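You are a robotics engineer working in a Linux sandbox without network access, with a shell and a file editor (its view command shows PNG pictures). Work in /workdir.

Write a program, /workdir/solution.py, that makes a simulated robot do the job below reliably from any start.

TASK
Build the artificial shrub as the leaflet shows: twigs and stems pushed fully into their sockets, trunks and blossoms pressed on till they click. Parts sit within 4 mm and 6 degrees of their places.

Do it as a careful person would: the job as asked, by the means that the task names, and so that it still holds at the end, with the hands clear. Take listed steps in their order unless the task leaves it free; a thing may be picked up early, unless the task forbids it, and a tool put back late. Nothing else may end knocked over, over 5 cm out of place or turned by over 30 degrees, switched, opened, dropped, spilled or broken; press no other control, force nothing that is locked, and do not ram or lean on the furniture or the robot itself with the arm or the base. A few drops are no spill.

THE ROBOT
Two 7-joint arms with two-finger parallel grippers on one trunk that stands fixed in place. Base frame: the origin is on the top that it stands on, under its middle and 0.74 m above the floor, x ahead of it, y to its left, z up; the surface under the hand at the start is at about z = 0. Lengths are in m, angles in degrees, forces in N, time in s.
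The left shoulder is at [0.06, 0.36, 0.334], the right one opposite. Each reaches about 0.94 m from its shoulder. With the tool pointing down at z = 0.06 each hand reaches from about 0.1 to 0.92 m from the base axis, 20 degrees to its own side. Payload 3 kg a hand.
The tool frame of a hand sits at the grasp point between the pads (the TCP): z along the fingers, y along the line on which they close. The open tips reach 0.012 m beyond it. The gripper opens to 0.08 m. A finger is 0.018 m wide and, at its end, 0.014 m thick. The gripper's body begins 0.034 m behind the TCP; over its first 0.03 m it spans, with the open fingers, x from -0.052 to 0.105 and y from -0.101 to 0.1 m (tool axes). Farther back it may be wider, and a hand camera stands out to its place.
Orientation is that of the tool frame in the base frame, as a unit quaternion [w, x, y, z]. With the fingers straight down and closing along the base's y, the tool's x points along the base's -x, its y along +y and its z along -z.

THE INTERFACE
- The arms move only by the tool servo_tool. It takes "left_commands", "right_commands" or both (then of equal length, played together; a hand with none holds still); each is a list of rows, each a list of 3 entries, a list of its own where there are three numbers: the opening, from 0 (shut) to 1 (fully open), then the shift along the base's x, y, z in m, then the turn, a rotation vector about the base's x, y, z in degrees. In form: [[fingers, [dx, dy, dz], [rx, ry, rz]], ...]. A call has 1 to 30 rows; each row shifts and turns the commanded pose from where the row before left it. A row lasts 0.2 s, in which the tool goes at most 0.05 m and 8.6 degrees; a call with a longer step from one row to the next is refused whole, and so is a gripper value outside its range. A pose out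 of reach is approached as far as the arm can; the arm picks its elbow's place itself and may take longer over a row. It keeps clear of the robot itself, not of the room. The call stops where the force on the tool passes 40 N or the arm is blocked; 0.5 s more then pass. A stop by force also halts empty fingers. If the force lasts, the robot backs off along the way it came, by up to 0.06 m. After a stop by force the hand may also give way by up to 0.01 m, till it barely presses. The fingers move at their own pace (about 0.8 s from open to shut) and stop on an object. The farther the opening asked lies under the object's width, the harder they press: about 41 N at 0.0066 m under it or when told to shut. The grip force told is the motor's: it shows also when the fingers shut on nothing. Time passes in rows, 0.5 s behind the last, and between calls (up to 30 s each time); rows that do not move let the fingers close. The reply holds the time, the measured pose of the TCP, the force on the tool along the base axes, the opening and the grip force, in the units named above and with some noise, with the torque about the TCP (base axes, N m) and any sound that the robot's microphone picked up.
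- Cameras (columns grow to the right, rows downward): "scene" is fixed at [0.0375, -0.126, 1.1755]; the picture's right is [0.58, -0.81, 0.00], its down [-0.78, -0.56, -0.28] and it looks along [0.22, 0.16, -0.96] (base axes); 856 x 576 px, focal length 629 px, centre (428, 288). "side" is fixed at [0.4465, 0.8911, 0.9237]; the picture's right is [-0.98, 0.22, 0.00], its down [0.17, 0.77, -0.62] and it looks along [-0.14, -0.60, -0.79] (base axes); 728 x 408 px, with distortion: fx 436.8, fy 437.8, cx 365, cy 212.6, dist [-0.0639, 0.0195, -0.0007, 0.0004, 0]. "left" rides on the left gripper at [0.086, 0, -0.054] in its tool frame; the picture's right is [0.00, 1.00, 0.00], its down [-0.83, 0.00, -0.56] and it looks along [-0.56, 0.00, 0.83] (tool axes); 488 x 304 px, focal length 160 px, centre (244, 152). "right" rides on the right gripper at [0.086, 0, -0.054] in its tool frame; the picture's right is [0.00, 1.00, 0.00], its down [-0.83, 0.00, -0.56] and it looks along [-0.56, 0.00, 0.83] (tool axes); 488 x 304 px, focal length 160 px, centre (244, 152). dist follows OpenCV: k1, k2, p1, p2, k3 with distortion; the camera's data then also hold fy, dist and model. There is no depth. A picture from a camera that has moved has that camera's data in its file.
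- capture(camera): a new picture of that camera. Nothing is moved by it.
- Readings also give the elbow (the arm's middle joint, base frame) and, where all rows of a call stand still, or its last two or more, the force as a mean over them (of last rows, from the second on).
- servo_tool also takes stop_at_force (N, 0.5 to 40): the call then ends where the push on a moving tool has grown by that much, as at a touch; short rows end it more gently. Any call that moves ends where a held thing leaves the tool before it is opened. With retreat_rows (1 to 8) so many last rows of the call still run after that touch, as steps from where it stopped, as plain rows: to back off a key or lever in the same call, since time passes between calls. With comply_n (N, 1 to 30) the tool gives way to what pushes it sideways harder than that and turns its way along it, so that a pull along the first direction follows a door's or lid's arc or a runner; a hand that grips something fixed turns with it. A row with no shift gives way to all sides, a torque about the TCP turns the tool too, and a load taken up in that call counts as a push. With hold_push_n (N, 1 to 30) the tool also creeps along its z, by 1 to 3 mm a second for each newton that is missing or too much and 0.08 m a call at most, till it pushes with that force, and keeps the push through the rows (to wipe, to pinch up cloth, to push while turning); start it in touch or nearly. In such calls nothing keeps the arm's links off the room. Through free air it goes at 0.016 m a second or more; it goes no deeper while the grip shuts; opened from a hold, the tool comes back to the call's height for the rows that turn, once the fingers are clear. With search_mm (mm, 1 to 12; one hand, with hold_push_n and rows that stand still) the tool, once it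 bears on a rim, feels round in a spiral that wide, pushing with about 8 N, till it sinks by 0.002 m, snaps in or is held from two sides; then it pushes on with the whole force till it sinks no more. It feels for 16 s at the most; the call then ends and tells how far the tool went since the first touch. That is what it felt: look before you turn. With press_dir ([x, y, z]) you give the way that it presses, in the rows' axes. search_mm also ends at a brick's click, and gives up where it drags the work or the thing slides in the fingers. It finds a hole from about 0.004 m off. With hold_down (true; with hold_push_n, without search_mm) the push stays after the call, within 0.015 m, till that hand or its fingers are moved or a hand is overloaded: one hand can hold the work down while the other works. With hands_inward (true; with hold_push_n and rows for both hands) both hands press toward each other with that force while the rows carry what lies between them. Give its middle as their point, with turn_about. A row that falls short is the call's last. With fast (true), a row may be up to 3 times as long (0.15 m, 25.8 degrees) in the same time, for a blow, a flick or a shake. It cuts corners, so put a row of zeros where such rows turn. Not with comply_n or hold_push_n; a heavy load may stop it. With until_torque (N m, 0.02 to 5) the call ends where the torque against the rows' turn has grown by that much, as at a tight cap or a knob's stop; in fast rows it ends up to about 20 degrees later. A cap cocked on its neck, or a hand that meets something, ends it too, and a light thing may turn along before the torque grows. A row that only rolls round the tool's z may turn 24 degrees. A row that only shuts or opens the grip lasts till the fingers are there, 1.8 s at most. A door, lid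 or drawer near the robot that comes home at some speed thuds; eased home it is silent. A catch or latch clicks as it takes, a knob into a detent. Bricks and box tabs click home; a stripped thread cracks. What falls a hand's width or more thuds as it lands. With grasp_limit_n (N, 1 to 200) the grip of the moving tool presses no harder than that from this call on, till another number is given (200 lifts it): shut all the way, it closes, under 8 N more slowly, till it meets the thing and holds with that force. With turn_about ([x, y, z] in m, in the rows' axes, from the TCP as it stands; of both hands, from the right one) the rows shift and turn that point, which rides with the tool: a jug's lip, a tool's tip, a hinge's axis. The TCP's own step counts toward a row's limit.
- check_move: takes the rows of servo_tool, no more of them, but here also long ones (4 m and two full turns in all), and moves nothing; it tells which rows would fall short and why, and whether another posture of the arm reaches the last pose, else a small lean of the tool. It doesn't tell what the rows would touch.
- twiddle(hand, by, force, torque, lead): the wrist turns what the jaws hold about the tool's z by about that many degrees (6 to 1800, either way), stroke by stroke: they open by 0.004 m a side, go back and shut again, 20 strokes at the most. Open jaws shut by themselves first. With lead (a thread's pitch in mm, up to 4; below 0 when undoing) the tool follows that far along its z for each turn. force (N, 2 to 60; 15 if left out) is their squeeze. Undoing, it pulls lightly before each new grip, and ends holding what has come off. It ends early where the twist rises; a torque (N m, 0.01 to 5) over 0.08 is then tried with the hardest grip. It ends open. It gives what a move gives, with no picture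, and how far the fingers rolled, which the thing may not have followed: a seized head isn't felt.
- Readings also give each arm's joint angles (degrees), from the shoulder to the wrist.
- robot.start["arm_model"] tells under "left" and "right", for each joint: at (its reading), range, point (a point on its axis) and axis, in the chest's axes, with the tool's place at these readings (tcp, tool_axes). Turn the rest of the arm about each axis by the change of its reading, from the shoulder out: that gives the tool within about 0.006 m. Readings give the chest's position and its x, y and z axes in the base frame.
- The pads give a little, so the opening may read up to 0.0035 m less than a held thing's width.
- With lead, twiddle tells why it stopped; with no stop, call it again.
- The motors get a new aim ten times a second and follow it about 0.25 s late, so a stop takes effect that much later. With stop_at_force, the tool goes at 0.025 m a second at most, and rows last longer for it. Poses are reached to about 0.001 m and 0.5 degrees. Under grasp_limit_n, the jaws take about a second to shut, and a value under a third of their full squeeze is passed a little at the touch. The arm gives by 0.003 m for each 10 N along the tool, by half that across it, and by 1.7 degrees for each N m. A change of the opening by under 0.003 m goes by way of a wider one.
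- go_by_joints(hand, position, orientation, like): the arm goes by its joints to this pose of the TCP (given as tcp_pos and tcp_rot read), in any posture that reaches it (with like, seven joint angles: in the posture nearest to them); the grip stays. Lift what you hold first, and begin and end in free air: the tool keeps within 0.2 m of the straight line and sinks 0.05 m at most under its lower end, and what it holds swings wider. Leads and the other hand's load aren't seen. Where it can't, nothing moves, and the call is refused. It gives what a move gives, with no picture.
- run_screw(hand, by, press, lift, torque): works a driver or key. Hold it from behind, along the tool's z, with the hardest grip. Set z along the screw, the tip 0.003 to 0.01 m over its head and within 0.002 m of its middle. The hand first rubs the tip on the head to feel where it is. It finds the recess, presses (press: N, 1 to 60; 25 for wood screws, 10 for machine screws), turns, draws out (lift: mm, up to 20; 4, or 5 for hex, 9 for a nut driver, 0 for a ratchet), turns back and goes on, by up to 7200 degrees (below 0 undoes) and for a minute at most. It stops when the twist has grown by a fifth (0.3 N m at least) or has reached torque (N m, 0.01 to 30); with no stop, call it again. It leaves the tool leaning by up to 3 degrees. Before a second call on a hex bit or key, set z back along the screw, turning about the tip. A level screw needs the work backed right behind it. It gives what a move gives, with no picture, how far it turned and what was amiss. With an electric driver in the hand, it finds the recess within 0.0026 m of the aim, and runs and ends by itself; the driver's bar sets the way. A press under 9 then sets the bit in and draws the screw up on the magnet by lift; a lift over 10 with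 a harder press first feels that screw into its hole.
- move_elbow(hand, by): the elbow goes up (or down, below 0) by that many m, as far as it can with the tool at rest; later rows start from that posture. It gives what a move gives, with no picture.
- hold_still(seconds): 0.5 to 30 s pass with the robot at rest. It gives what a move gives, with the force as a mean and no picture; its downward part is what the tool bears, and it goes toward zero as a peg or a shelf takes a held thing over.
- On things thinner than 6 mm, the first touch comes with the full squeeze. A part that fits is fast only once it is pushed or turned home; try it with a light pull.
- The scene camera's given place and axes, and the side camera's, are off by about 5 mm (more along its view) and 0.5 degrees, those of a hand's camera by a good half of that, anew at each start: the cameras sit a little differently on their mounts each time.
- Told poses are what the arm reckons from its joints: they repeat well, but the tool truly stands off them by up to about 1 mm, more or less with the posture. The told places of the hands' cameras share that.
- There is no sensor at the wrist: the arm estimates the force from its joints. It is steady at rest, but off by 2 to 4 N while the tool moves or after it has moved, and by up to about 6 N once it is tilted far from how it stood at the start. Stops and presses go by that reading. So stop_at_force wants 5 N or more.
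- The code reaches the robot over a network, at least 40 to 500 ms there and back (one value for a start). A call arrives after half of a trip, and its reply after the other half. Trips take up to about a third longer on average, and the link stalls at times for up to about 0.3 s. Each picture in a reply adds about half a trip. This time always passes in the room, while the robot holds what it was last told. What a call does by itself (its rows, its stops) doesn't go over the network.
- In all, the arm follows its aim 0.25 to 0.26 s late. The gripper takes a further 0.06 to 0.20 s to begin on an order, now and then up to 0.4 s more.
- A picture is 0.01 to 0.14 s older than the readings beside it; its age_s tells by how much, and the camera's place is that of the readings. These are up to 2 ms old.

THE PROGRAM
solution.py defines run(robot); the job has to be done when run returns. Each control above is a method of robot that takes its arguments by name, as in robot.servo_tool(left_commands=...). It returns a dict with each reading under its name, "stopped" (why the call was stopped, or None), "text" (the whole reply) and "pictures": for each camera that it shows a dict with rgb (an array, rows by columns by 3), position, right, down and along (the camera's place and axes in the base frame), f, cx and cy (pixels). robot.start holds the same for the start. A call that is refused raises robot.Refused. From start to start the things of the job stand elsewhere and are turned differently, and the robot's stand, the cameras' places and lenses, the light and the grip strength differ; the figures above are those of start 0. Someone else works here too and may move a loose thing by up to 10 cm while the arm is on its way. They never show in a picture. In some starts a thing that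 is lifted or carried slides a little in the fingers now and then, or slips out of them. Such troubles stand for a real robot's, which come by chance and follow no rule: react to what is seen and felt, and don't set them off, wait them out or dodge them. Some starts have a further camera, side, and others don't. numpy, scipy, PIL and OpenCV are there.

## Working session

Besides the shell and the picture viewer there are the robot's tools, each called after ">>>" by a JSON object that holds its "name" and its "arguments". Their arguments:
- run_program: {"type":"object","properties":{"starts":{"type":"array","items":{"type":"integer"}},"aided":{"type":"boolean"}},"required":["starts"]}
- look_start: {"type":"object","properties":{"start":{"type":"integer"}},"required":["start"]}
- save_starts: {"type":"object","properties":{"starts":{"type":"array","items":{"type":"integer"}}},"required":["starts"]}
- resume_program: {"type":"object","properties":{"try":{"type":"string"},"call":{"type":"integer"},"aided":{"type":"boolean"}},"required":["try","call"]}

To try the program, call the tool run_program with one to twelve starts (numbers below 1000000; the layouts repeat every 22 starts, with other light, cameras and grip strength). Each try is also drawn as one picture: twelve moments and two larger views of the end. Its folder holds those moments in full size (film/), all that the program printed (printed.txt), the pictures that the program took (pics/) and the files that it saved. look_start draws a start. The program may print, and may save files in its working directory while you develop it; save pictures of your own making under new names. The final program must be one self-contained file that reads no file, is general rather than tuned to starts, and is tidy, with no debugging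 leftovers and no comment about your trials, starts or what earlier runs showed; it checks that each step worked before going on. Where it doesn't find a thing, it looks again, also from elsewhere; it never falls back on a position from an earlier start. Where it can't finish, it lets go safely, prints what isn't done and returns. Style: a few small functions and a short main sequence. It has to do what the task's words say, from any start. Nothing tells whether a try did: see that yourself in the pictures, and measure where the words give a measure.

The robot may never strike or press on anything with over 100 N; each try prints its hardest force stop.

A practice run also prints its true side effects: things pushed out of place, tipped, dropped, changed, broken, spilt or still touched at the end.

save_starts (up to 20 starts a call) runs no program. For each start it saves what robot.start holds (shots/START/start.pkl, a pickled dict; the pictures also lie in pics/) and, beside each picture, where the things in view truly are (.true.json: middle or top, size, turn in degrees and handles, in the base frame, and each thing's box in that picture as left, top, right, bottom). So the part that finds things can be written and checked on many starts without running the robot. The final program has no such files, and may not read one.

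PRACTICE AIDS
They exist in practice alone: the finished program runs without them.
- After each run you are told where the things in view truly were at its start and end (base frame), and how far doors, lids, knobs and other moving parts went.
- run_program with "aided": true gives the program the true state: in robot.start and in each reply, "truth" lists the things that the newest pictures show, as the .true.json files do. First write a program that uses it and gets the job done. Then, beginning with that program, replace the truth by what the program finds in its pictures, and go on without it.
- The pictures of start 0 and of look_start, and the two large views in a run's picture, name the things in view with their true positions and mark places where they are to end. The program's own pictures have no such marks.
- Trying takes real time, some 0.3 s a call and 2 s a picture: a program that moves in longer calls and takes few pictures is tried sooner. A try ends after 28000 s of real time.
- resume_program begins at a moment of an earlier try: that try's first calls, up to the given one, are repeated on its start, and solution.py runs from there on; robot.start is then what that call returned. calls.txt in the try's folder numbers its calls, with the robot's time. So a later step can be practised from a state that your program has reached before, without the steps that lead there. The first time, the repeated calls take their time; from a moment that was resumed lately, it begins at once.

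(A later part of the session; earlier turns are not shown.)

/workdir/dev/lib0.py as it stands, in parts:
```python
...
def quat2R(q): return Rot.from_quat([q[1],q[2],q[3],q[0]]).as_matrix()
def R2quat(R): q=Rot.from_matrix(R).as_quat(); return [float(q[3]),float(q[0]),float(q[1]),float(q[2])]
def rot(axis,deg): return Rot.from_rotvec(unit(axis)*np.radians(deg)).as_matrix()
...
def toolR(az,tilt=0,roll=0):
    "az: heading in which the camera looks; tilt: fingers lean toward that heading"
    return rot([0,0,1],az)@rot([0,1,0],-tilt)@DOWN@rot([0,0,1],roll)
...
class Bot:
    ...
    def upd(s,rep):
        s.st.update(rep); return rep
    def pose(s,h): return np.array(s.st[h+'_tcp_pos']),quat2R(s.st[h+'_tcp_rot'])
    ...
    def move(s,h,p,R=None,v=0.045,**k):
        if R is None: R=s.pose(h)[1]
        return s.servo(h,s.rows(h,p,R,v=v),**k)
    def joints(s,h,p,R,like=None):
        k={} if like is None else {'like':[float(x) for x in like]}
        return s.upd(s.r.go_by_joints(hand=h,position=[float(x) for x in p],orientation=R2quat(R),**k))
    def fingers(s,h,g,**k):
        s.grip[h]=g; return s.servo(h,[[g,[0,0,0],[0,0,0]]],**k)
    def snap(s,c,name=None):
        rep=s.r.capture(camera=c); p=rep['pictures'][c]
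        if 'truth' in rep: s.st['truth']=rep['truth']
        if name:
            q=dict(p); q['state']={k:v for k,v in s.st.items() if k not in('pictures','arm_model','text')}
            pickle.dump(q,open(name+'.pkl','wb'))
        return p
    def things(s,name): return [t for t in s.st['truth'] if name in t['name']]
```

>>> {"name": "run_program", "arguments": {"starts": [0], "aided": true}}

```text
start 0: the program ran to its end; ended at 17 s after 25 calls; force stops 0; side effects: none; picture: runs/004_start0/film.png
truly, at the start (base frame, m): green moss ring middle [0.166, -0.014, 0.008], turned -78.0 degrees; leafy twig middle [0.276, 0.627, 0.076], turned 117.0 degrees; leafy twig middle [0.508, 0.479, 0.076], turned -49.0 degrees; leafy twig middle [0.174, 0.223, 0.076], turned -148.0 degrees; leafy twig middle [0.522, 0.302, 0.076], turned -122.0 degrees; flower stem middle [0.459, 0.13, 0.045], turned -5.0 degrees; flower stem middle [0.43, -0.064, 0.045], turned -137.0 degrees; flower stem middle [0.182, -0.15, 0.045], turned -169.0 degrees; long lower trunk middle [0.18, 0.461, 0.053], turned -130.0 degrees; short upper trunk middle [0.155, 0.08, 0.04], turned 21.0 degrees; pink camellia blossom middle [0.275, -0.002, 0.015], turned -133.0 degrees; pink camellia blossom middle [0.299, -0.199, 0.015], turned 135.0 degrees; pink camellia blossom middle [0.046, -0.23, 0.015], turned 132.0 degrees; leaflet middle [0.615, -0.193, 0.133], turned -88.0 degrees; stem block middle [0.382, -0.095, 0.013], turned -93.0 degrees; twig block middle [0.37, 0.42, 0.013], turned -90.0 degrees
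truly, at the end (base frame, m): green moss ring middle [0.166, -0.014, 0.008], turned -78.0 degrees; leafy twig middle [0.276, 0.627, 0.076], turned 117.0 degrees; leafy twig middle [0.508, 0.479, 0.076], turned -49.0 degrees; leafy twig middle [0.174, 0.223, 0.076], turned -148.0 degrees; leafy twig middle [0.522, 0.302, 0.076], turned -122.0 degrees; flower stem middle [0.459, 0.13, 0.045], turned -5.0 degrees; flower stem middle [0.43, -0.064, 0.045], turned -137.0 degrees; flower stem middle [0.182, -0.15, 0.045], turned -169.0 degrees; long lower trunk middle [0.18, 0.461, 0.053], turned -130.0 degrees; short upper trunk middle [0.155, 0.08, 0.04], turned 21.0 degrees; pink camellia blossom middle [0.275, -0.002, 0.015], turned -133.0 degrees; pink camellia blossom middle [0.299, -0.199, 0.015], turned 135.0 degrees; pink camellia blossom middle [0.046, -0.23, 0.015], turned 132.0 degrees; leaflet middle [0.615, -0.193, 0.133], turned -88.0 degrees; stem block middle [0.382, -0.095, 0.013], turned -93.0 degrees; weighted white planter middle [0.32, 0.15, 0.04], turned -90.0 degrees
/workdir/runs/004_start0 ['.link', 'solution.py', 'printed.txt', 'pics']
1.093186855316162 clock: 2.8
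left_tcp_pos: [0.5925, 0.2788, 0.3333]
left_tcp_rot: [0.0, 0.0, 1.0, 0.0]
left_contact_force: [-0.2, -0.7, -0.4]
left_wrist_torque: [0.06, -0.04, -0.03]
left_grip_width: 0.0799
left_gripper_force: 0.1
left_joint angles: [5.9, -1.5, 2.7, 120.2, 0.1, 61.3, 8.6]
left_elbow: [0.133, 0.3491, 0.6519]
right_tcp_pos: [0.45, -0.1796, 0.3198]
right_tcp_rot: [0.5, 0.001, 0.866, 0.001]
right_contact_force: [-0.8, 0.3, -0.9]
right_wrist_torque: [0.04, -0.4, 0.07]
right_grip_width: 0.0799
right_gripper_force: 0.1
right_joint angles: [-30.1, -49.8, 55.7, 171.5, -30.0, -18.8, 68.9]
right_elbow: [-0.089, -0.1949, 0.5739]
right joints allow a turn about the tool's z of: [140.0, 0.0]
chest position: [0.0, -0.0001, 0.3341]
chest axes: [[1.0, -0.0001, 0.0], [0.0001, 1.0, 0.0], [0.0, 0.0, 1.0]] []
2.402048349380493 [ 0.5503 -0.0399  0.2692] [-60.6, -50.4, 93.0, 143.3, -18.8, -13.4, 76.4]
3.491405487060547 [ 0.5497 -0.1405  0.2711] [-64.9, -49.1, 87.7, 153.9, -21.0, -27.8, 70.3]
4.497502088546753 [ 0.5486 -0.1972  0.2696] [-69.4, -32.0, 93.6, 159.2, 4.7, -32.9, 35.7]
5.224167108535767 [ 0.5479 -0.2015  0.2696] [-69.5, -31.7, 93.2, 159.5, 4.3, -33.3, 35.5]
5.894262313842773 [ 0.5474 -0.2036  0.2689] [-68.9, -32.6, 92.2, 159.7, 3.0, -32.4, 37.1]
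6.528366565704346 [ 0.5454 -0.205   0.2662] [-69.4, -32.7, 92.8, 160.0, 3.0, -33.1, 37.2]
7.1952855587005615 [ 0.5414 -0.1969  0.257 ] [-69.7, -34.2, 95.1, 160.0, 4.3, -32.9, 38.4]
8.267482042312622 [ 0.52   -0.0399  0.2004] [-62.7, -53.4, 110.4, 146.4, 20.3, -18.6, 51.2]
9.15230917930603 [ 0.5005 -0.0409  0.1498] [-67.8, -55.3, 122.9, 145.3, 35.9, -25.1, 42.4]
9.884855270385742 [ 0.4996 -0.1012  0.1501] [-69.0, -56.9, 116.8, 154.5, 15.2, -33.1, 60.0]
10.48739218711853 [ 0.4997 -0.101   0.1503] [-69.0, -56.8, 116.8, 154.4, 15.2, -33.0, 59.8]
11.180358409881592 [ 0.4997 -0.101   0.1503] [-69.0, -56.8, 116.8, 154.4, 15.2, -33.0, 59.8]
```

```bash
cd /workdir; cat > dev/mont.py <<'E'
import sys,pickle,cv2,numpy as np
def mont(ims,cols,out):
    h=max(i.shape[0] for i in ims); w=max(i.shape[1] for i in ims)
    ims=[cv2.copyMakeBorder(i,0,h-i.shape[0],0,w-i.shape[1],0) for i in ims]
    while len(ims)%cols: ims.append(np.zeros((h,w,3),np.uint8))
    cv2.imwrite(out,np.vstack([np.hstack(ims[i:i+cols]) for i in range(0,len(ims),cols)]))
def load(f): return pickle.load(open(f,'rb'))
def bgr(p,s=1,flip=False,crop=None,gamma=1):
    im=np.ascontiguousarray(p['rgb'][:,:,::-1])
    if crop: im=im[crop[1]:crop[3],crop[0]:crop[2]]
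    if flip: im=im[::-1,::-1]
    if gamma!=1: im=(255*(im/255.)**gamma).astype(np.uint8)
    return cv2.resize(im,None,fx=s,fy=s,interpolation=cv2.INTER_CUBIC)
E
python3 -c "
import sys; sys.path.insert(0,'dev')
from mont import *
mont([bgr(load(f'runs/004_start0/lf{i}.pkl'),3,True,(60,0,430,240),0.7) for i in (3,9)],1,'tmp/a.png')"
```

```text
(no output)
```

View /workdir/tmp/a.png

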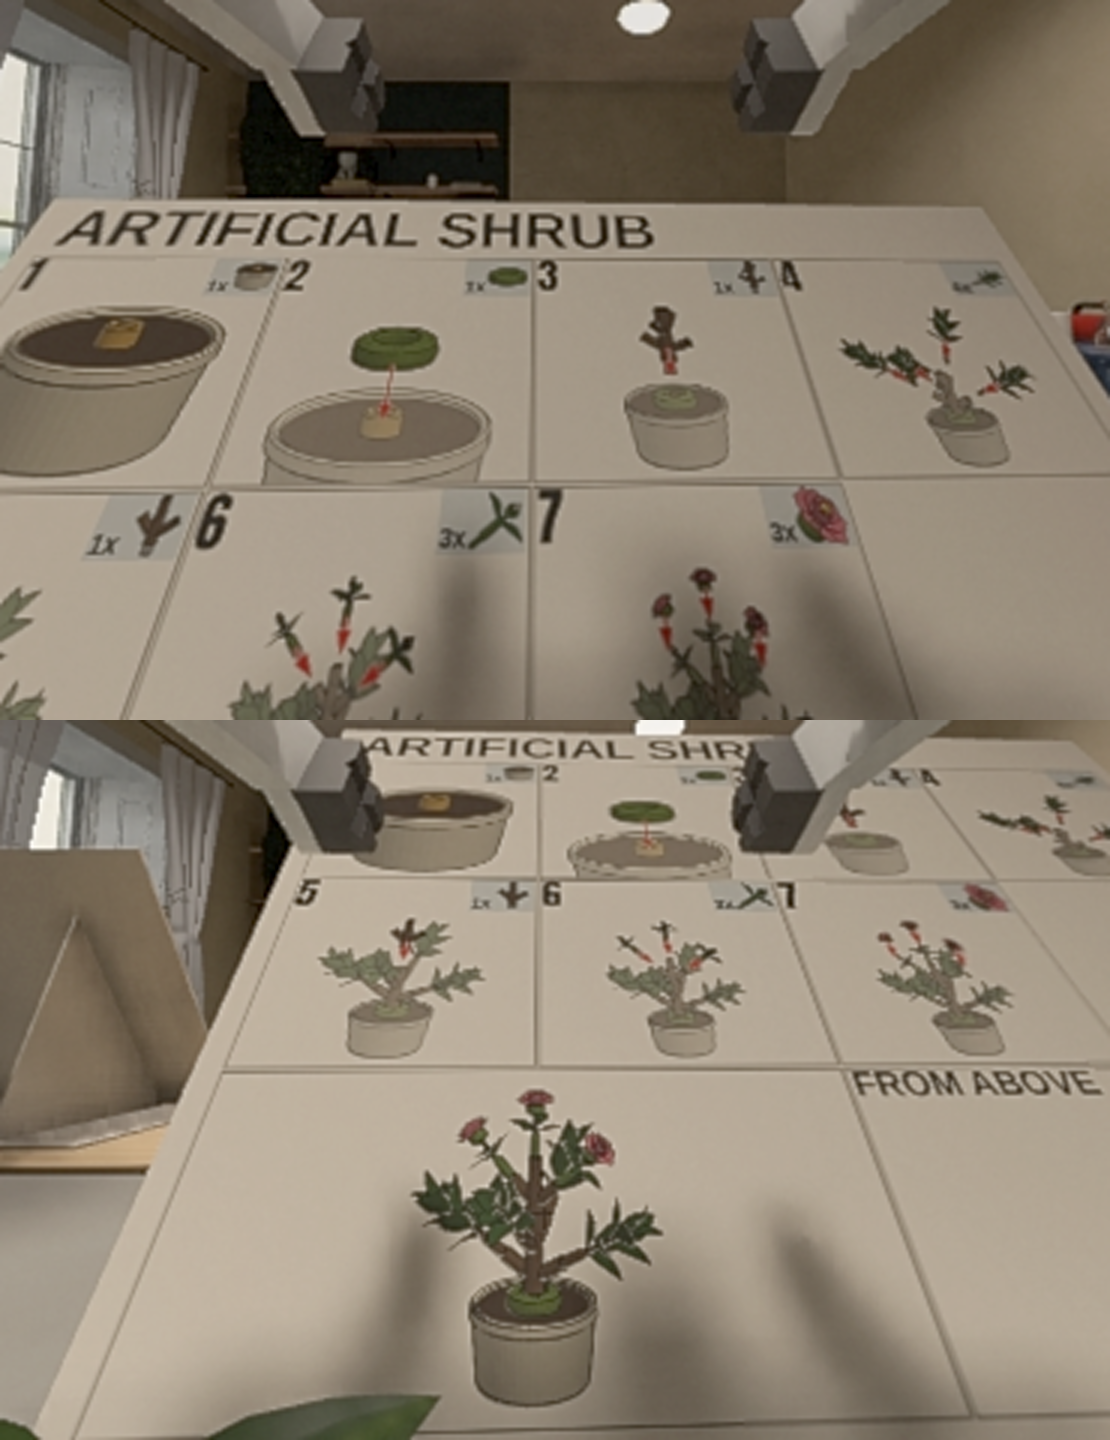

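```bash
cd /workdir; cat > dev/kin0.py <<'E'
# standard Franka geometry, joint readings mapped by sign/offset
def _rz(a):
    c,s=np.cos(a),np.sin(a); o=np.zeros(np.shape(a)+(3,3)); o[...,0,0]=c;o[...,1,1]=c;o[...,0,1]=-s;o[...,1,0]=s;o[...,2,2]=1; return o
def _ry(a):
    c,s=np.cos(a),np.sin(a); o=np.zeros(np.shape(a)+(3,3)); o[...,0,0]=c;o[...,2,2]=c;o[...,0,2]=s;o[...,2,0]=-s;o[...,1,1]=1; return o
LO=np.array([-164,-99,-164,6,-164,-33,-209.]); HI=np.array([164,99,164,174,164,179,119.])
SH={'left':np.array([0.06,0.36,0.334]),'right':np.array([0.06,-0.36,0.334])}
SG={'left':np.array([-1,1,-1,1,-1,1,-1.]),'right':np.ones(7)}
def fk(h,q):
    a=np.radians(np.asarray(q,float))*SG[h]
    R3=_rz(a[...,0])@_ry(a[...,1])@_rz(a[...,2])
    E=SH[h]+R3@np.array([0.0825,0,0.316])
    R4=R3@_ry(a[...,3])
    W=E+R4@np.array([-0.0825,0,0.384])
    R6=R4@_rz(a[...,4])@_ry(a[...,5])
    P=W+R6@np.array([-0.088,0,0.207])
    R7=R6@_rz(-a[...,6])
    return P,R7,E,W
E
cat > tmp/t.py <<'E'
exec(open('dev/lib0.py').read()); exec(open('dev/kin0.py').read())
np.set_printoptions(precision=4,suppress=True)
for s in (0,2,9):
    d=pickle.load(open(f'shots/{s}/start.pkl','rb'))
    for h in('left','right'):
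        P,R,E,W=fk(h,d['arm_model'][h]['at'])
        print(h,d['arm_model'][h]['at'],d['arm_model'][h]['range'][6],P-d[h+'_tcp_pos'],E-d[h+'_elbow'],np.degrees(Rot.from_matrix(R.T@quat2R(d[h+'_tcp_rot'])).as_rotvec()))
P,R,E,W=fk('right',[-69.0, -56.9, 116.8, 154.5, 15.2, -33.1, 60.0]); print(P,R2quat(R))
E
python3 tmp/t.py
```

```text
left [5.93, -1.54, 2.71, 120.19, 0.05, 61.31, 8.61] [-209.0, 119.0] [0.     0.0002 0.0001] [0.0001 0.0004 0.0002] [  0.029    0.0384 -17.2251]
right [13.83, 4.5, 4.93, 115.42, -0.48, 60.09, 18.99] [-209.0, 119.0] [ 0.      0.0001 -0.    ] [ 0.      0.0004 -0.0003] [-0.0303  0.0075 37.9742]
left [37.17, 22.51, 5.12, 96.16, -2.18, 61.37, 42.97] [-209.0, 119.0] [0.     0.0001 0.    ] [0.0003 0.0004 0.0005] [  0.0444  -0.0209 -85.9147]
right [5.74, -57.78, -18.13, 162.55, -15.55, 74.29, 0.11] [-209.0, 119.0] [ 0.0003 -0.0001  0.    ] [ 0.0002  0.     -0.0002] [-0.0489 -0.0376  0.2103]
left [33.08, 15.76, 4.04, 100.2, -1.23, 64.11, 37.53] [-209.0, 119.0] [ 0.     -0.      0.0001] [ 0.     -0.     -0.0002] [  0.0106  -0.0298 -75.0363]
right [-11.9, -44.05, -1.35, 152.03, -0.98, 72.03, -12.59] [-209.0, 119.0] [ 0.0001  0.0001 -0.0001] [-0.0004  0.0002  0.0003] [  0.0065  -0.0156 -25.1577]
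[ 0.4999 -0.1021  0.1503] [-0.2523746990646673, 0.7495390781611903, -0.43256002524651543, 0.4328856732903338]
```

```bash
cd /workdir; sed -i 's/R7=R6@_rz(-a\[...,6\])/R7=R6@_rz(a[...,6])/' dev/kin0.py; cat >> dev/kin0.py <<'E'
def ik(h,P,R,step=6.):
    "all postures on a grid of the last joint"
    a7=np.radians(np.arange(LO[6]+2,HI[6]-1,step))*SG[h][6]
    R6=R@_rz(-a7)
    W=P-R6@np.array([-0.088,0,0.207])-SH[h]
    l1,l2=np.hypot(0.0825,0.316),np.hypot(0.0825,0.384)
    c=((W**2).sum(1)-l1*l1-l2*l2)/(2*l1*l2)
    ok=np.abs(c)<1; a7,R6,W,c=a7[ok],R6[ok],W[ok],c[ok]
    a4=np.arccos(c)+np.arctan2(0.0825,0.316)+np.arctan2(0.0825,0.384)
    u=np.einsum('nji,j->ni',_ry(a4),[0.0825,0,0.316])+[-0.0825,0,0.384]
    v=np.einsum('nji,nj->ni',R6,W)
    s5=-v[:,1]/u[:,0]; ok=np.abs(s5)<1
    a7,R6,a4,u,v,s5=[np.concatenate([x[ok]]*2) for x in (a7,R6,a4,u,v,s5)]
    n=len(a7)//2; a5=np.arcsin(s5); a5[n:]=np.pi-a5[n:]
    a6=np.arctan2(u[:,0]*np.cos(a5),u[:,2])-np.arctan2(v[:,0],v[:,2])
    R3=R6@_ry(-a6)@_rz(-a5)@_ry(-a4)
    a2=np.arccos(np.clip(R3[:,2,2],-1,1)); a1=np.arctan2(R3[:,1,2],R3[:,0,2]); a3=np.arctan2(R3[:,2,1],-R3[:,2,0])
    q=np.degrees(np.vstack([np.c_[a1,a2,a3,a4,a5,a6,a7],np.c_[a1+np.pi,-a2,a3+np.pi,a4,a5,a6,a7]]))*SG[h]
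    mid=(LO+HI)/2; q=(q-mid+180)%360-180+mid
    return q[((q>LO)&(q<HI)).all(1)]
def margin(q): return np.minimum(q-LO,HI-q).min(-1)
def best_q(h,P,R,q0,m=8):
    q=ik(h,P,R,3.)
    if not len(q): return None
    q=q[margin(q)>m]
    if not len(q): return None
    _,_,E,W=fk(h,q)
    cost=np.abs(q-np.array(q0)).sum(1)*0.002-E[:,2]*3-np.minimum(margin(q),25)*0.02
    return q[np.argmin(cost)]
E
cat >> tmp/t.py <<'E'
for h in ('left','right'):
  for i in range(3):
    q=np.random.uniform(LO,HI); q[3]=np.random.uniform(40,170); P,R,_,_=fk(h,q); t=time.time(); s=ik(h,P,R,3); t=time.time()-t
    P2,R2,_,_=fk(h,s); print(len(s),np.abs(P2-P).max(),np.abs(R2-R).max(),np.abs(s-q).max(1).min(),t)
E
python3 tmp/t.py
```

```text
left [5.93, -1.54, 2.71, 120.19, 0.05, 61.31, 8.61] [-209.0, 119.0] [0.     0.0002 0.0001] [0.0001 0.0004 0.0002] [ 0.0229  0.0422 -0.0051]
right [13.83, 4.5, 4.93, 115.42, -0.48, 60.09, 18.99] [-209.0, 119.0] [ 0.      0.0001 -0.    ] [ 0.      0.0004 -0.0003] [-0.0258  0.0166 -0.0058]
left [37.17, 22.51, 5.12, 96.16, -2.18, 61.37, 42.97] [-209.0, 119.0] [0.     0.0001 0.    ] [0.0003 0.0004 0.0005] [0.0425 0.0136 0.0253]
right [5.74, -57.78, -18.13, 162.55, -15.55, 74.29, 0.11] [-209.0, 119.0] [ 0.0003 -0.0001  0.    ] [ 0.0002  0.     -0.0002] [-0.0489 -0.0375 -0.0097]
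left [33.08, 15.76, 4.04, 100.2, -1.23, 64.11, 37.53] [-209.0, 119.0] [ 0.     -0.      0.0001] [ 0.     -0.     -0.0002] [ 0.0246 -0.016   0.0237]
right [-11.9, -44.05, -1.35, 152.03, -0.98, 72.03, -12.59] [-209.0, 119.0] [ 0.0001  0.0001 -0.0001] [-0.0004  0.0002  0.0003] [ 0.0097 -0.0137  0.0223]
[ 0.4999 -0.1021  0.1503] [0.5010773395360936, -0.00016156855547467514, 0.8653998954400185, 0.0021200640172877767]
50 6.106226635438361e-16 1.1102230246251565e-15 0.3023055625744462 0.0006299018859863281
53 4.440892098500626e-16 1.0824674490095276e-15 1.3803466370619901 0.0003058910369873047
63 3.885780586188048e-16 1.27675647831893e-15 2.1008806103352384 0.00030112266540527344
43 9.992007221626409e-16 1.2212453270876722e-15 11.549508543584565 0.0002181529998779297
43 9.43689570931383e-16 1.8041124150158794e-15 2.0346830851767095 0.00023937225341796875
60 5.551115123125783e-16 1.7763568394002505e-15 15.250326970222645 0.00021195411682128906
```

```bash
cd /workdir; cat > dev/e2.py <<'E'
def hand_pts():
    g=np.mgrid[-0.052:0.106:0.02,-0.1:0.101:0.02,-0.094:-0.033:0.02].reshape(3,-1).T
    f=np.mgrid[-0.009:0.01:0.018,-0.054:0.055:0.108,-0.03:0.013:0.014].reshape(3,-1).T
    return np.vstack([g,f])
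HP=hand_pts()
def free(b,h,P,R,q,skip=None):
    pts=P+HP@R.T
    if pts[:,2].min()<0.008: return False
    _,_,E,W=fk(h,q)
    F=P-R[:,2]*0.12; G=P-R[:,2]*0.24
    links=np.vstack([np.linspace(E,W,8),np.linspace(F,G,4),np.linspace(W,P-R[:,2]*0.207,3)])
    if links[:,2].min()<0.075: return False
    if (np.hypot(links[:,0],links[:,1])<0.13).any() or (np.hypot(pts[:,0],pts[:,1])<0.07).any(): return False
    for t in b.st['truth']:
        c=np.array(t['centre']); Ry=rot([0,0,1],t['yaw']); s=np.array(t['size'])/2
        for X,r in ((pts,0.008),(links,0.07)):
            d=np.maximum(np.abs((X-c)@Ry)-s,0)
            if np.linalg.norm(d,axis=1).min()<r: return False
    return True
def visit(b,h,P,R,name):
    q=best_q(h,P,R,b.st[h+'_joint angles'])
    if q is None or not free(b,h,P,R,q): return False
    U=P+[0,0,0.2]
    qu=best_q(h,U,R,q,3)
    if qu is None: return False
    try:
        b.joints(h,U,R,qu); b.joints(h,P,R,q)
        b.upd(b.r.hold_still(seconds=0.5))
        b.snap(h,name); print(name,np.round(b.pose(h)[0]-P,4),b.st['stopped'])
        b.joints(h,U,R,qu)
    except b.r.Refused as e: print(name,'refused',e)
    return True
def run(robot):
    b=Bot(robot)
    tr=list(b.st['truth'])
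    def near(n,xy): return min([t for t in tr if n in t['name']],key=lambda t:np.hypot(t['centre'][0]-xy[0],t['centre'][1]-xy[1]))
    b.move('right',[0.35,-0.55,0.45])
    for nm,n,xy in JOBS:
        t=near(n,xy); c=np.array(t['centre']); top=t['foot_top_z'][1]; print(nm,t)
        h='left'
        for tilt,dz in((55,0.012),(10,0.025),(-34,0.03)):
            for az in range(-180,180,30 if tilt==55 else 60 if tilt==10 else 120):
                R=toolR(az,tilt)
                P=np.array([c[0],c[1],max(top+dz,0.085 if tilt==55 else 0)])
                if tilt==-34: P=P+rot([0,0,1],az)@[0.041,0,0]; P[2]-=0.01
                visit(b,h,P,R,f'{nm}_{tilt}_{az}')
JOBS=[('up','upper',(0,0)),('low','lower',(0,0)),('twig','leafy',(0.54,0.49)),('stem','flower',(0.5,0.04))]
E
sed -i "s/^JOBS=.*/JOBS=[('up','upper',(0,0)),('twig','leafy',(0.46,0.09)),('stem','flower',(0.45,-0.02)),('ring','ring',(0,0))]/" dev/e2.py; cat dev/lib0.py dev/kin0.py dev/e2.py > solution.py; python3 - <<'E'
import json
for s in (7,13,9,14,0):
  print(s,[(t['name'][:10],t['centre'][:2]) for t in json.load(open(f'shots/{s}/pics/000_scene.true.json'))['things'] if t['centre'][1]>-0.15])
E
```

```text
7 [('green moss', [0.443, -0.117]), ('leafy twig', [0.536, 0.578]), ('leafy twig', [0.357, 0.456]), ('leafy twig', [0.459, 0.092]), ('leafy twig', [0.119, 0.139]), ('flower ste', [0.255, -0.119]), ('flower ste', [0.447, -0.02]), ('long lower', [0.115, 0.491]), ('short uppe', [0.444, 0.203]), ('pink camel', [0.16, 0.036]), ('twig block', [0.351, 0.411]), ('leaflet', [0.896, 0.5])]
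13 [('leafy twig', [0.536, 0.481]), ('leafy twig', [0.508, 0.361]), ('leafy twig', [0.335, 0.199]), ('leafy twig', [0.46, 0.071]), ('flower ste', [0.305, -0.108]), ('long lower', [0.23, 0.442]), ('short uppe', [0.214, 0.081]), ('pink camel', [0.159, -0.055]), ('weighted w', [0.32, 0.05])]
9 [('leafy twig', [0.385, 0.488]), ('leafy twig', [0.551, 0.251]), ('leafy twig', [0.46, -0.06]), ('leafy twig', [0.37, 0.082]), ('long lower', [0.257, 0.343]), ('short uppe', [0.144, 0.195]), ('pink camel', [0.166, 0.033]), ('pink camel', [0.165, -0.074]), ('weighted w', [0.32, -0.05])]
14 [('green moss', [0.54, -0.059]), ('leafy twig', [0.533, 0.356]), ('leafy twig', [0.168, 0.474]), ('leafy twig', [0.388, 0.273]), ('leafy twig', [0.497, 0.073]), ('flower ste', [0.431, -0.069]), ('long lower', [0.2, 0.308]), ('short uppe', [0.147, 0.201]), ('pink camel', [0.181, 0.098]), ('pink camel', [0.151, -0.065]), ('twig block', [0.347, 0.307])]
0 [('green moss', [0.166, -0.014]), ('leafy twig', [0.276, 0.627]), ('leafy twig', [0.508, 0.479]), ('leafy twig', [0.174, 0.223]), ('leafy twig', [0.522, 0.302]), ('flower ste', [0.459, 0.13]), ('flower ste', [0.43, -0.064]), ('long lower', [0.18, 0.461]), ('short uppe', [0.155, 0.08]), ('pink camel', [0.275, -0.002]), ('stem block', [0.382, -0.095]), ('twig block', [0.37, 0.42])]
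```

```bash
cd /workdir; python3 - <<'E'
s=open('dev/e2.py').read()
s=s.replace("    for nm,n,xy in JOBS:","    k=round(near('upper',(0,0))['centre'][1],2)\n    for nm,n,xy in JOBS[k]:")
s=s[:s.index('JOBS=')]+"JOBS={0.08:[('twig','leafy',(0.508,0.479)),('stem','flower',(0.459,0.13)),('blos','camel',(0.275,0))],0.2:[('up','upper',(0,0)),('pot','weighted',(0,0))],0.1:[('low','lower',(0,0))]}\n"
s=s.replace("    tr=list(b.st['truth'])","    tr=list(b.st['truth'])\n    if not any('weighted' in t['name'] for t in tr): tr.append(dict(name='weighted',centre=[0.32,0.15,0.04],size=[.129,.129,.08],yaw=0,foot_top_z=[0,.08]))")
s=s.replace("for t in b.st['truth']:","for t in b.tr:").replace("    def near(","    b.tr=tr\n    def near(")
open('dev/e2.py','w').write(s)
E
cat dev/lib0.py dev/kin0.py dev/e2.py > solution.py; grep -o '"short upper trunk", "centre": [^]]*' shots/{0,7,21}/pics/000_scene.true.json
```

```text
shots/0/pics/000_scene.true.json:"short upper trunk", "centre": [0.155, 0.08, 0.04
shots/7/pics/000_scene.true.json:"short upper trunk", "centre": [0.444, 0.203, 0.04
shots/21/pics/000_scene.true.json:"short upper trunk", "centre": [0.141, 0.097, 0.04
```

>>> {"name": "run_program", "arguments": {"starts": [0,7,21], "aided": true}}

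```text
start 0: the program ran to its end; ended at 171 s after 106 calls; force stops 0; side effects: none; picture: runs/005_start0/film.png
truly, at the start (base frame, m): green moss ring middle [0.166, -0.014, 0.008], turned -78.0 degrees; leafy twig middle [0.276, 0.627, 0.076], turned 117.0 degrees; leafy twig middle [0.508, 0.479, 0.076], turned -49.0 degrees; leafy twig middle [0.174, 0.223, 0.076], turned -148.0 degrees; leafy twig middle [0.522, 0.302, 0.076], turned -122.0 degrees; flower stem middle [0.459, 0.13, 0.045], turned -5.0 degrees; flower stem middle [0.43, -0.064, 0.045], turned -137.0 degrees; flower stem middle [0.182, -0.15, 0.045], turned -169.0 degrees; long lower trunk middle [0.18, 0.461, 0.053], turned -130.0 degrees; short upper trunk middle [0.155, 0.08, 0.04], turned 21.0 degrees; pink camellia blossom middle [0.275, -0.002, 0.015], turned -133.0 degrees; pink camellia blossom middle [0.299, -0.199, 0.015], turned 135.0 degrees; pink camellia blossom middle [0.046, -0.23, 0.015], turned 132.0 degrees; leaflet middle [0.615, -0.193, 0.133], turned -88.0 degrees; stem block middle [0.382, -0.095, 0.013], turned -93.0 degrees; twig block middle [0.37, 0.42, 0.013], turned -90.0 degrees
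truly, at the end (base frame, m): green moss ring middle [0.166, -0.014, 0.008], turned -78.0 degrees; leafy twig middle [0.276, 0.627, 0.076], turned 117.0 degrees; leafy twig middle [0.508, 0.479, 0.076], turned -49.0 degrees; leafy twig middle [0.174, 0.223, 0.076], turned -148.0 degrees; leafy twig middle [0.522, 0.302, 0.076], turned -122.0 degrees; flower stem middle [0.459, 0.13, 0.045], turned -5.0 degrees; flower stem middle [0.43, -0.064, 0.045], turned -137.0 degrees; flower stem middle [0.182, -0.15, 0.045], turned -169.0 degrees; long lower trunk middle [0.18, 0.461, 0.053], turned -130.0 degrees; short upper trunk middle [0.155, 0.08, 0.04], turned 21.0 degrees; pink camellia blossom middle [0.275, -0.002, 0.015], turned -133.0 degrees; pink camellia blossom middle [0.299, -0.199, 0.015], turned 135.0 degrees; pink camellia blossom middle [0.046, -0.23, 0.015], turned 132.0 degrees; weighted white planter middle [0.32, 0.15, 0.04], turned -90.0 degrees; stem block middle [0.382, -0.095, 0.013], turned -93.0 degrees; leaflet middle [0.615, -0.193, 0.133], turned -88.0 degrees
twig {'name': 'leafy twig', 'centre': [0.508, 0.479, 0.076], 'size': [0.075, 0.077, 0.152], 'yaw': -49.0, 'tilt': 0, 'foot_top_z': [0.0, 0.152]}
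twig_55_-150 [ 0.      0.0001 -0.0001] None
twig_55_-60 [ 0.      0.0002 -0.0001] None
twig_55_-30 [ 0.0004 -0.0001 -0.0001] None
twig_55_30 [ 0.0001  0.0002 -0.0005] None
twig_10_-180 [ 0.0003 -0.0003 -0.0001] None
twig_10_-120 [-0.0001  0.     -0.0002] None
twig_10_-60 [ 0.0001  0.0004 -0.0005] None
twig_10_0 [ 0.0001  0.     -0.0002] None
twig_10_60 [ 0.0003  0.0001 -0.0001] None
twig_10_120 [ 0.0002 -0.0004  0.    ] None
twig_-34_-180 [-0.0008  0.0001 -0.0003] None
twig_-34_-60 [ 0.0003  0.0001 -0.0002] None
twig_-34_60 [-0.0005  0.0002  0.0001] None
stem {'name': 'flower stem', 'centre': [0.459, 0.13, 0.045], 'size': [0.07, 0.068, 0.089], 'yaw': -5.0, 'tilt': 0, 'foot_top_z': [0.0, 0.089]}
stem_55_-180 [-0.0002 -0.0004  0.0002] None
stem_10_-180 [-0.0001 -0.0007 -0.0001] None
stem_10_-120 [0.0005 0.0004 0.0002] None
stem_10_-60 [-0.0001 -0.0002 -0.0003] None
stem_10_0 [0.0002 0.     0.0003] None
stem_10_120 [ 0.0001 -0.0002  0.0001] None
stem_-34_-180 [ 0.0002 -0.0003  0.0003] None
blos {'name': 'pink camellia blossom', 'centre': [0.275, -0.002, 0.015], 'size': [0.046, 0.046, 0.029], 'yaw': -133.0, 'tilt': 0, 'foot_top_z': [0.0, 0.029]}
blos_10_60 [0.0002 0.0001 0.0003] None

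start 7: the program ran to its end; ended at 38 s after 21 calls; force stops 0; side effects: none; picture: runs/005_start7/film.png
truly, at the start (base frame, m): green moss ring middle [0.443, -0.117, 0.008], turned 105.0 degrees; leafy twig middle [0.536, 0.578, 0.076], turned -173.0 degrees; leafy twig middle [0.357, 0.456, 0.086], turned -52.0 degrees; leafy twig middle [0.459, 0.092, 0.076], turned 161.0 degrees; leafy twig middle [0.119, 0.139, 0.076], turned -28.0 degrees; flower stem middle [0.255, -0.119, 0.045], turned 156.0 degrees; flower stem middle [0.447, -0.02, 0.045], turned 104.0 degrees; flower stem middle [0.39, -0.303, 0.045], turned 100.0 degrees; long lower trunk middle [0.115, 0.491, 0.033], turned -40.0 degrees; short upper trunk middle [0.444, 0.203, 0.04], turned -66.0 degrees; pink camellia blossom middle [0.16, -0.254, 0.015], turned 45.0 degrees; pink camellia blossom middle [0.458, -0.214, 0.015], turned -90.0 degrees; pink camellia blossom middle [0.16, 0.036, 0.015], turned 98.0 degrees; leaflet middle [0.619, -0.202, 0.133], turned -92.0 degrees; twig block middle [0.351, 0.411, 0.013], turned -97.0 degrees; leaflet middle [0.896, 0.5, 0.133], turned 90.0 degrees
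truly, at the end (base frame, m): green moss ring middle [0.443, -0.117, 0.008], turned 105.0 degrees; leafy twig middle [0.536, 0.578, 0.076], turned -173.0 degrees; leafy twig middle [0.357, 0.456, 0.086], turned -52.0 degrees; leafy twig middle [0.459, 0.092, 0.076], turned 161.0 degrees; leafy twig middle [0.119, 0.139, 0.076], turned -28.0 degrees; flower stem middle [0.255, -0.119, 0.045], turned 156.0 degrees; flower stem middle [0.447, -0.02, 0.045], turned 104.0 degrees; flower stem middle [0.39, -0.303, 0.045], turned 100.0 degrees; long lower trunk middle [0.115, 0.491, 0.033], turned -40.0 degrees; short upper trunk middle [0.444, 0.203, 0.04], turned -66.0 degrees; pink camellia blossom middle [0.16, -0.254, 0.015], turned 45.0 degrees; pink camellia blossom middle [0.458, -0.214, 0.015], turned -90.0 degrees; pink camellia blossom middle [0.16, 0.036, 0.015], turned 98.0 degrees; weighted white planter middle [0.32, 0.15, 0.04], turned -90.0 degrees; stem block middle [0.36, -0.09, 0.013], turned -90.0 degrees; trunk block middle [0.234, 0.398, 0.015], turned -100.0 degrees
up {'name': 'short upper trunk', 'centre': [0.444, 0.203, 0.04], 'size': [0.069, 0.021, 0.08], 'yaw': -66.0, 'tilt': 0, 'foot_top_z': [0.0, 0.08]}
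up_55_-120 [ 0.0005 -0.0002  0.0006] None
up_-34_60 [0.0002 0.0001 0.    ] None
pot {'name': 'weighted', 'centre': [0.32, 0.15, 0.04], 'size': [0.129, 0.129, 0.08], 'yaw': 0, 'foot_top_z': [0, 0.08]}
pot_10_-60 [ 0.     -0.0002 -0.0001] None
pot_10_0 [0.0001 0.0001 0.0002] None

start 21: the program ran to its end; ended at 35 s after 16 calls; force stops 0; side effects: none; picture: runs/005_start21/film.png
truly, at the start (base frame, m): green moss ring middle [0.342, -0.351, 0.008], turned -89.0 degrees; leafy twig middle [0.536, 0.495, 0.076], turned -38.0 degrees; leafy twig middle [0.278, 0.441, 0.076], turned 42.0 degrees; leafy twig middle [0.482, 0.275, 0.086], turned -27.0 degrees; leafy twig middle [0.511, 0.188, 0.086], turned -27.0 degrees; flower stem middle [0.5, 0.036, 0.045], turned 145.0 degrees; flower stem middle [0.298, -0.167, 0.045], turned 69.0 degrees; flower stem middle [0.331, -0.45, 0.045], turned -73.0 degrees; long lower trunk middle [0.216, 0.243, 0.053], turned -96.0 degrees; short upper trunk middle [0.141, 0.097, 0.04], turned -150.0 degrees; pink camellia blossom middle [0.188, 0.0, 0.015], turned 154.0 degrees; pink camellia blossom middle [0.278, -0.068, 0.015], turned -43.0 degrees; pink camellia blossom middle [0.057, -0.205, 0.015], turned 143.0 degrees; leaflet middle [0.553, -0.306, 0.133], turned -91.0 degrees; weighted white planter middle [0.32, 0.05, 0.04], turned -90.0 degrees; twig block middle [0.468, 0.319, 0.013], turned -72.0 degrees
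truly, at the end (base frame, m): green moss ring middle [0.342, -0.351, 0.008], turned -89.0 degrees; leafy twig middle [0.536, 0.495, 0.076], turned -38.0 degrees; leafy twig middle [0.278, 0.441, 0.076], turned 42.0 degrees; leafy twig middle [0.482, 0.275, 0.086], turned -27.0 degrees; leafy twig middle [0.511, 0.188, 0.086], turned -27.0 degrees; flower stem middle [0.5, 0.036, 0.045], turned 145.0 degrees; flower stem middle [0.298, -0.167, 0.045], turned 69.0 degrees; flower stem middle [0.331, -0.45, 0.045], turned -73.0 degrees; long lower trunk middle [0.216, 0.243, 0.053], turned -96.0 degrees; short upper trunk middle [0.141, 0.097, 0.04], turned -150.0 degrees; pink camellia blossom middle [0.188, 0.0, 0.015], turned 154.0 degrees; pink camellia blossom middle [0.278, -0.068, 0.015], turned -43.0 degrees; pink camellia blossom middle [0.057, -0.205, 0.015], turned 143.0 degrees; trunk block middle [0.286, 0.254, 0.015], turned -104.0 degrees; weighted white planter middle [0.32, 0.05, 0.04], turned -90.0 degrees; twig block middle [0.468, 0.319, 0.013], turned -72.0 degrees
low {'name': 'long lower trunk', 'centre': [0.216, 0.243, 0.053], 'size': [0.077, 0.072, 0.106], 'yaw': -96.0, 'tilt': 0, 'foot_top_z': [0.0, 0.106]}
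low_55_-180 [ 0.     -0.0001  0.0001] None
low_55_90 [ 0.     -0.0001 -0.0001] None
low_-34_-60 [-0.  0.  0.] None
```

```bash
cd /workdir; python3 -c "
import sys; sys.path.insert(0,'dev')
from mont import *
f=lambda n,r=0:load(f'runs/005_start{r}/{n}.pkl')
mont([bgr(f(n),2.5,True,(150,0,340,250),0.6) for n in ('twig_55_-150','twig_55_-60','twig_55_30','twig_10_-120','twig_-34_-60','stem_55_-180')],3,'tmp/a.png')
mont([bgr(f(n,r),3,True,(160,40,330,230),0.6) for n,r in (('low_55_-180',21),('low_55_90',21),('low_-34_-60',21),('up_55_-120',7),('up_-34_60',7),('pot_10_0',7))],3,'tmp/b.png')"
```

```text
(no output)
```

View /workdir/tmp/a.png

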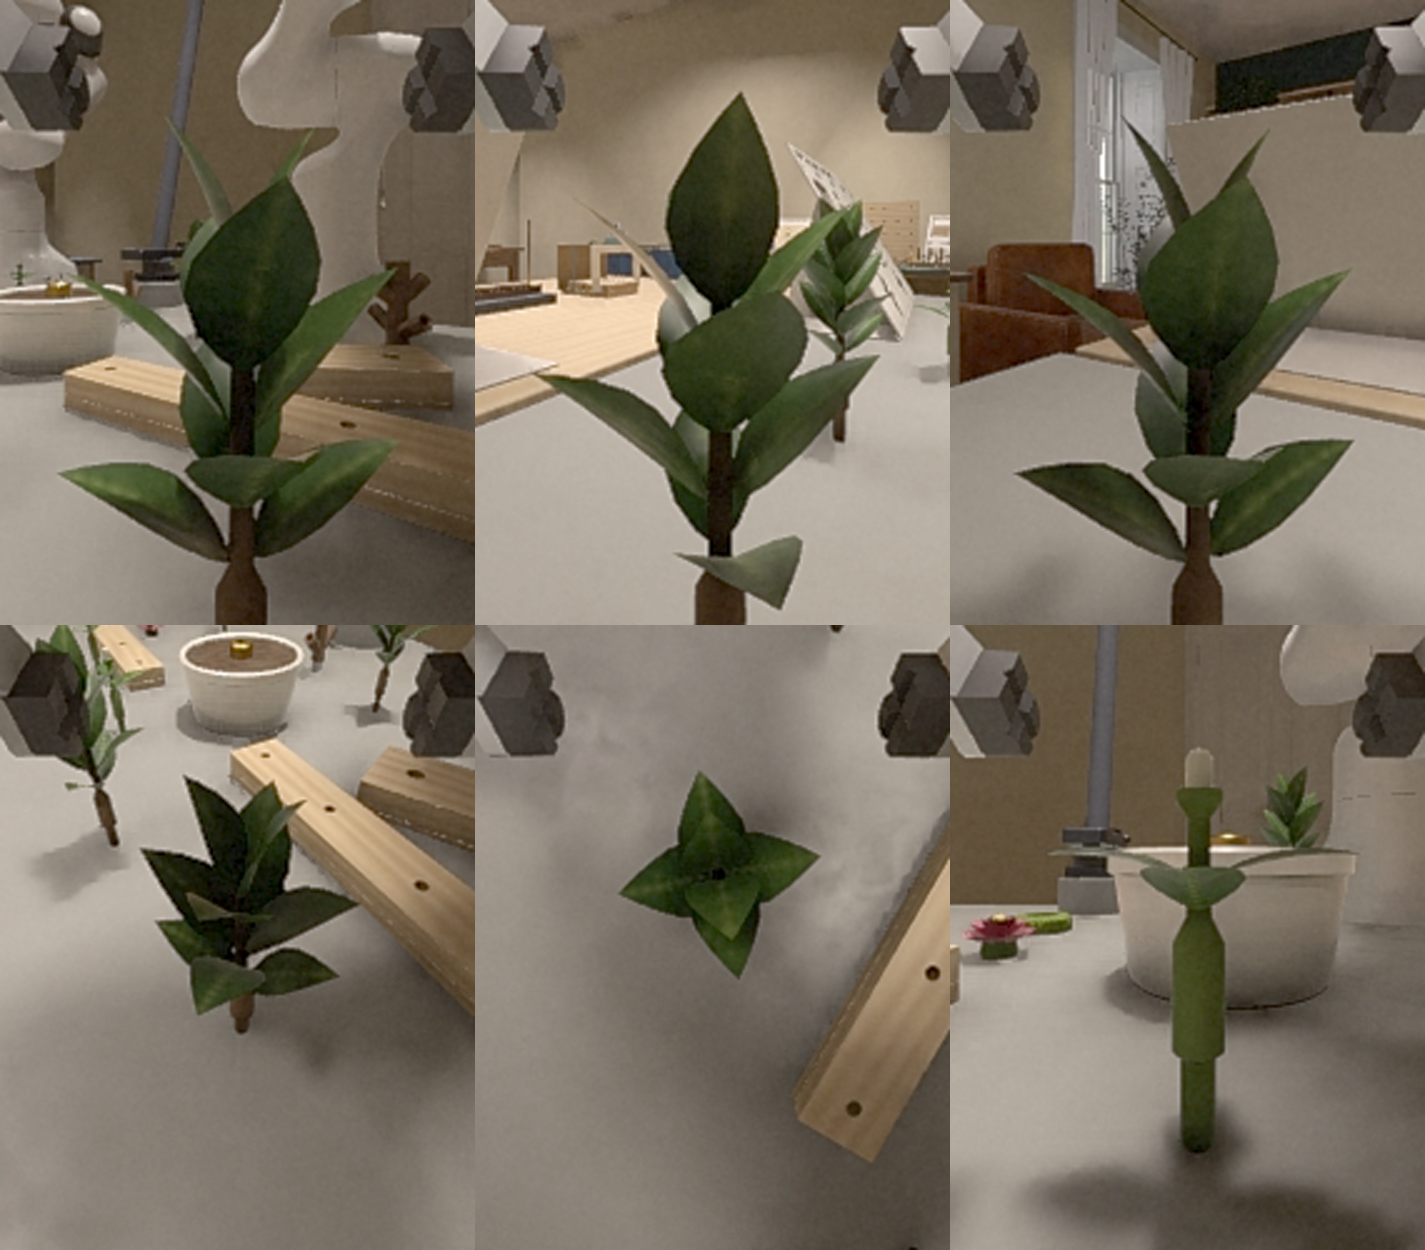

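View /workdir/tmp/b.png

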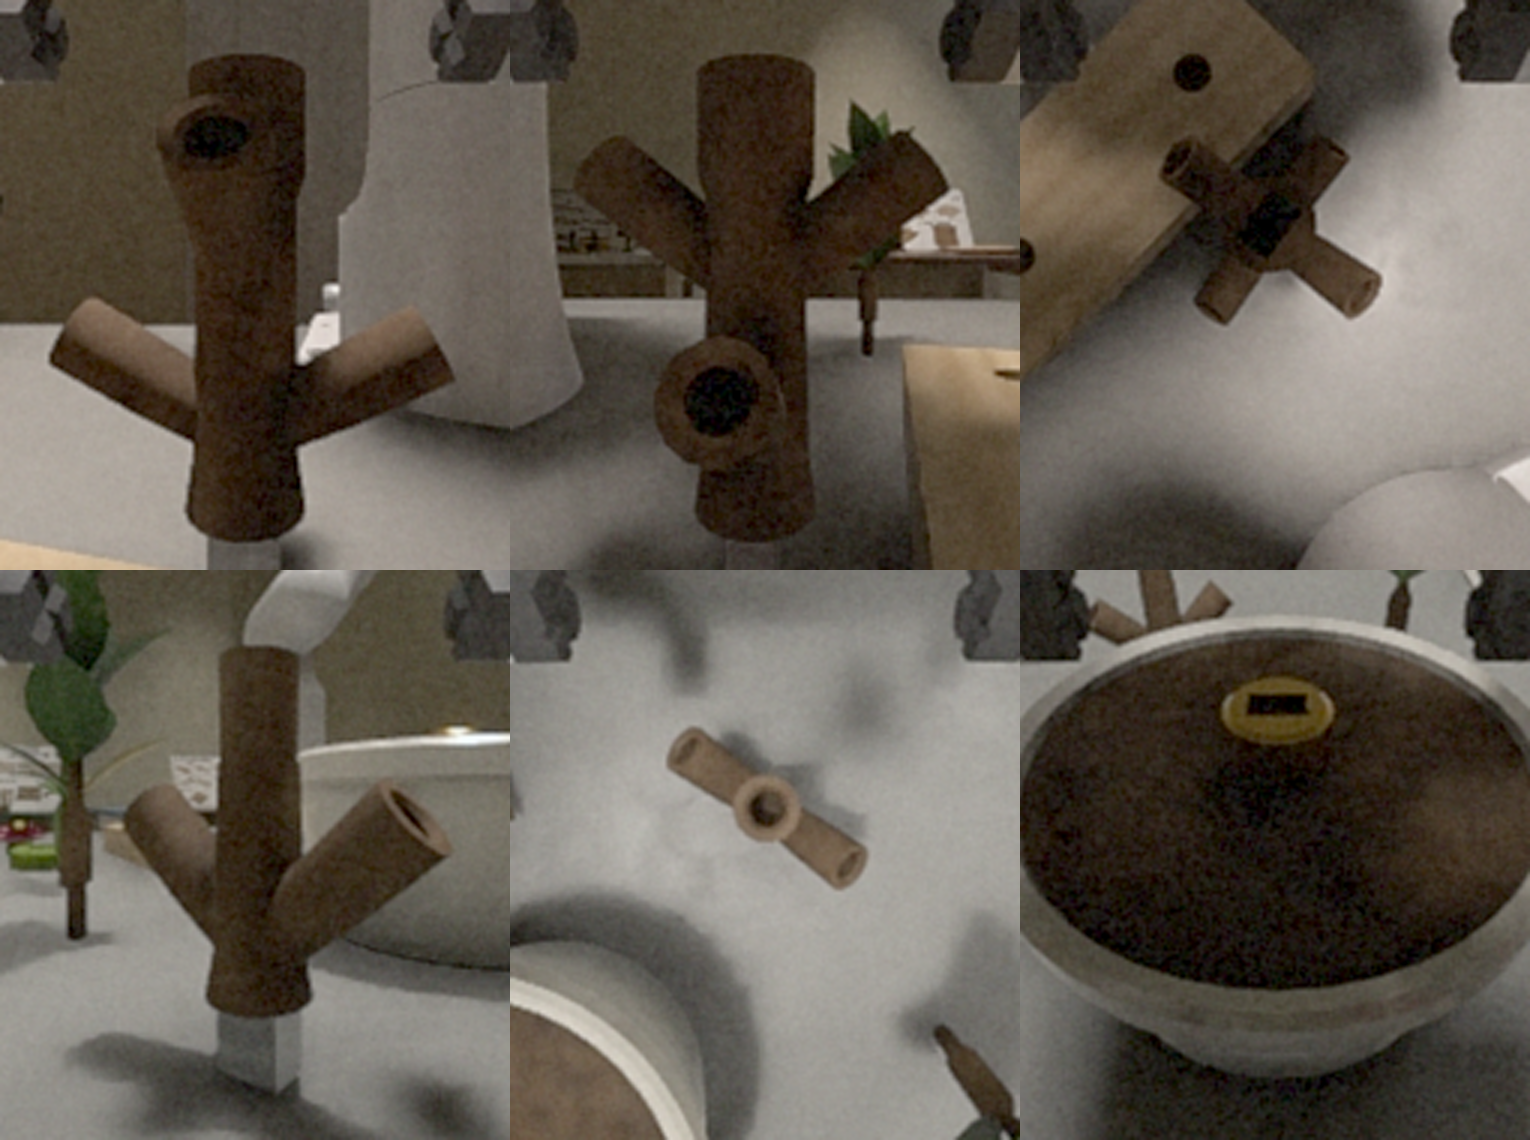

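```bash
cd /workdir
cat > dev/e3.py <<'E'
def go(b,h,P,R):
    q=best_q(h,np.array(P),R,b.st[h+'_joint angles'],4)
    if q is None: print('no ik',P); return False
    try: b.joints(h,P,R,q)
    except b.r.Refused as e: print('refused',e); return False
    return True
def tw(b,n,xy):
    t=min(b.things(n),key=lambda t:np.hypot(t['centre'][0]-xy[0],t['centre'][1]-xy[1])); return t
def run(robot):
    b=Bot(robot)
    # right camera looks at the left hand
    go(b,'right',[0.40,-0.2,0.42],toolR(90,56))
    for az in (-180,-135,-90,0,90):
        if go(b,'left',[0.40,0.0,0.33],toolR(az,0)): b.snap('right',f'hand{az}')
    go(b,'right',[0.35,-0.5,0.42],toolR(0,0))
    t=tw(b,'leafy',(0.39,0.25)); c=np.array(t['centre']); print(t)
    R=toolR(0,0)
    go(b,'left',c*[1,1,0]+[0,0.024,0.22],R); b.fingers('left',0)
    for z in (0.16,0.15,0.14,0.13,0.12,0.11,0.10):
        b.move('left',c*[1,1,0]+[0.017,0.017,z+0.012],R,stop_at_force=6); b.snap('left',f'probe{z}')
        print(z,b.pose('left')[0],b.st['left_contact_force'],tw(b,'leafy',(0.39,0.25)))
E
cat dev/lib0.py dev/kin0.py dev/e3.py > solution.py
```

```text
(no output)
```

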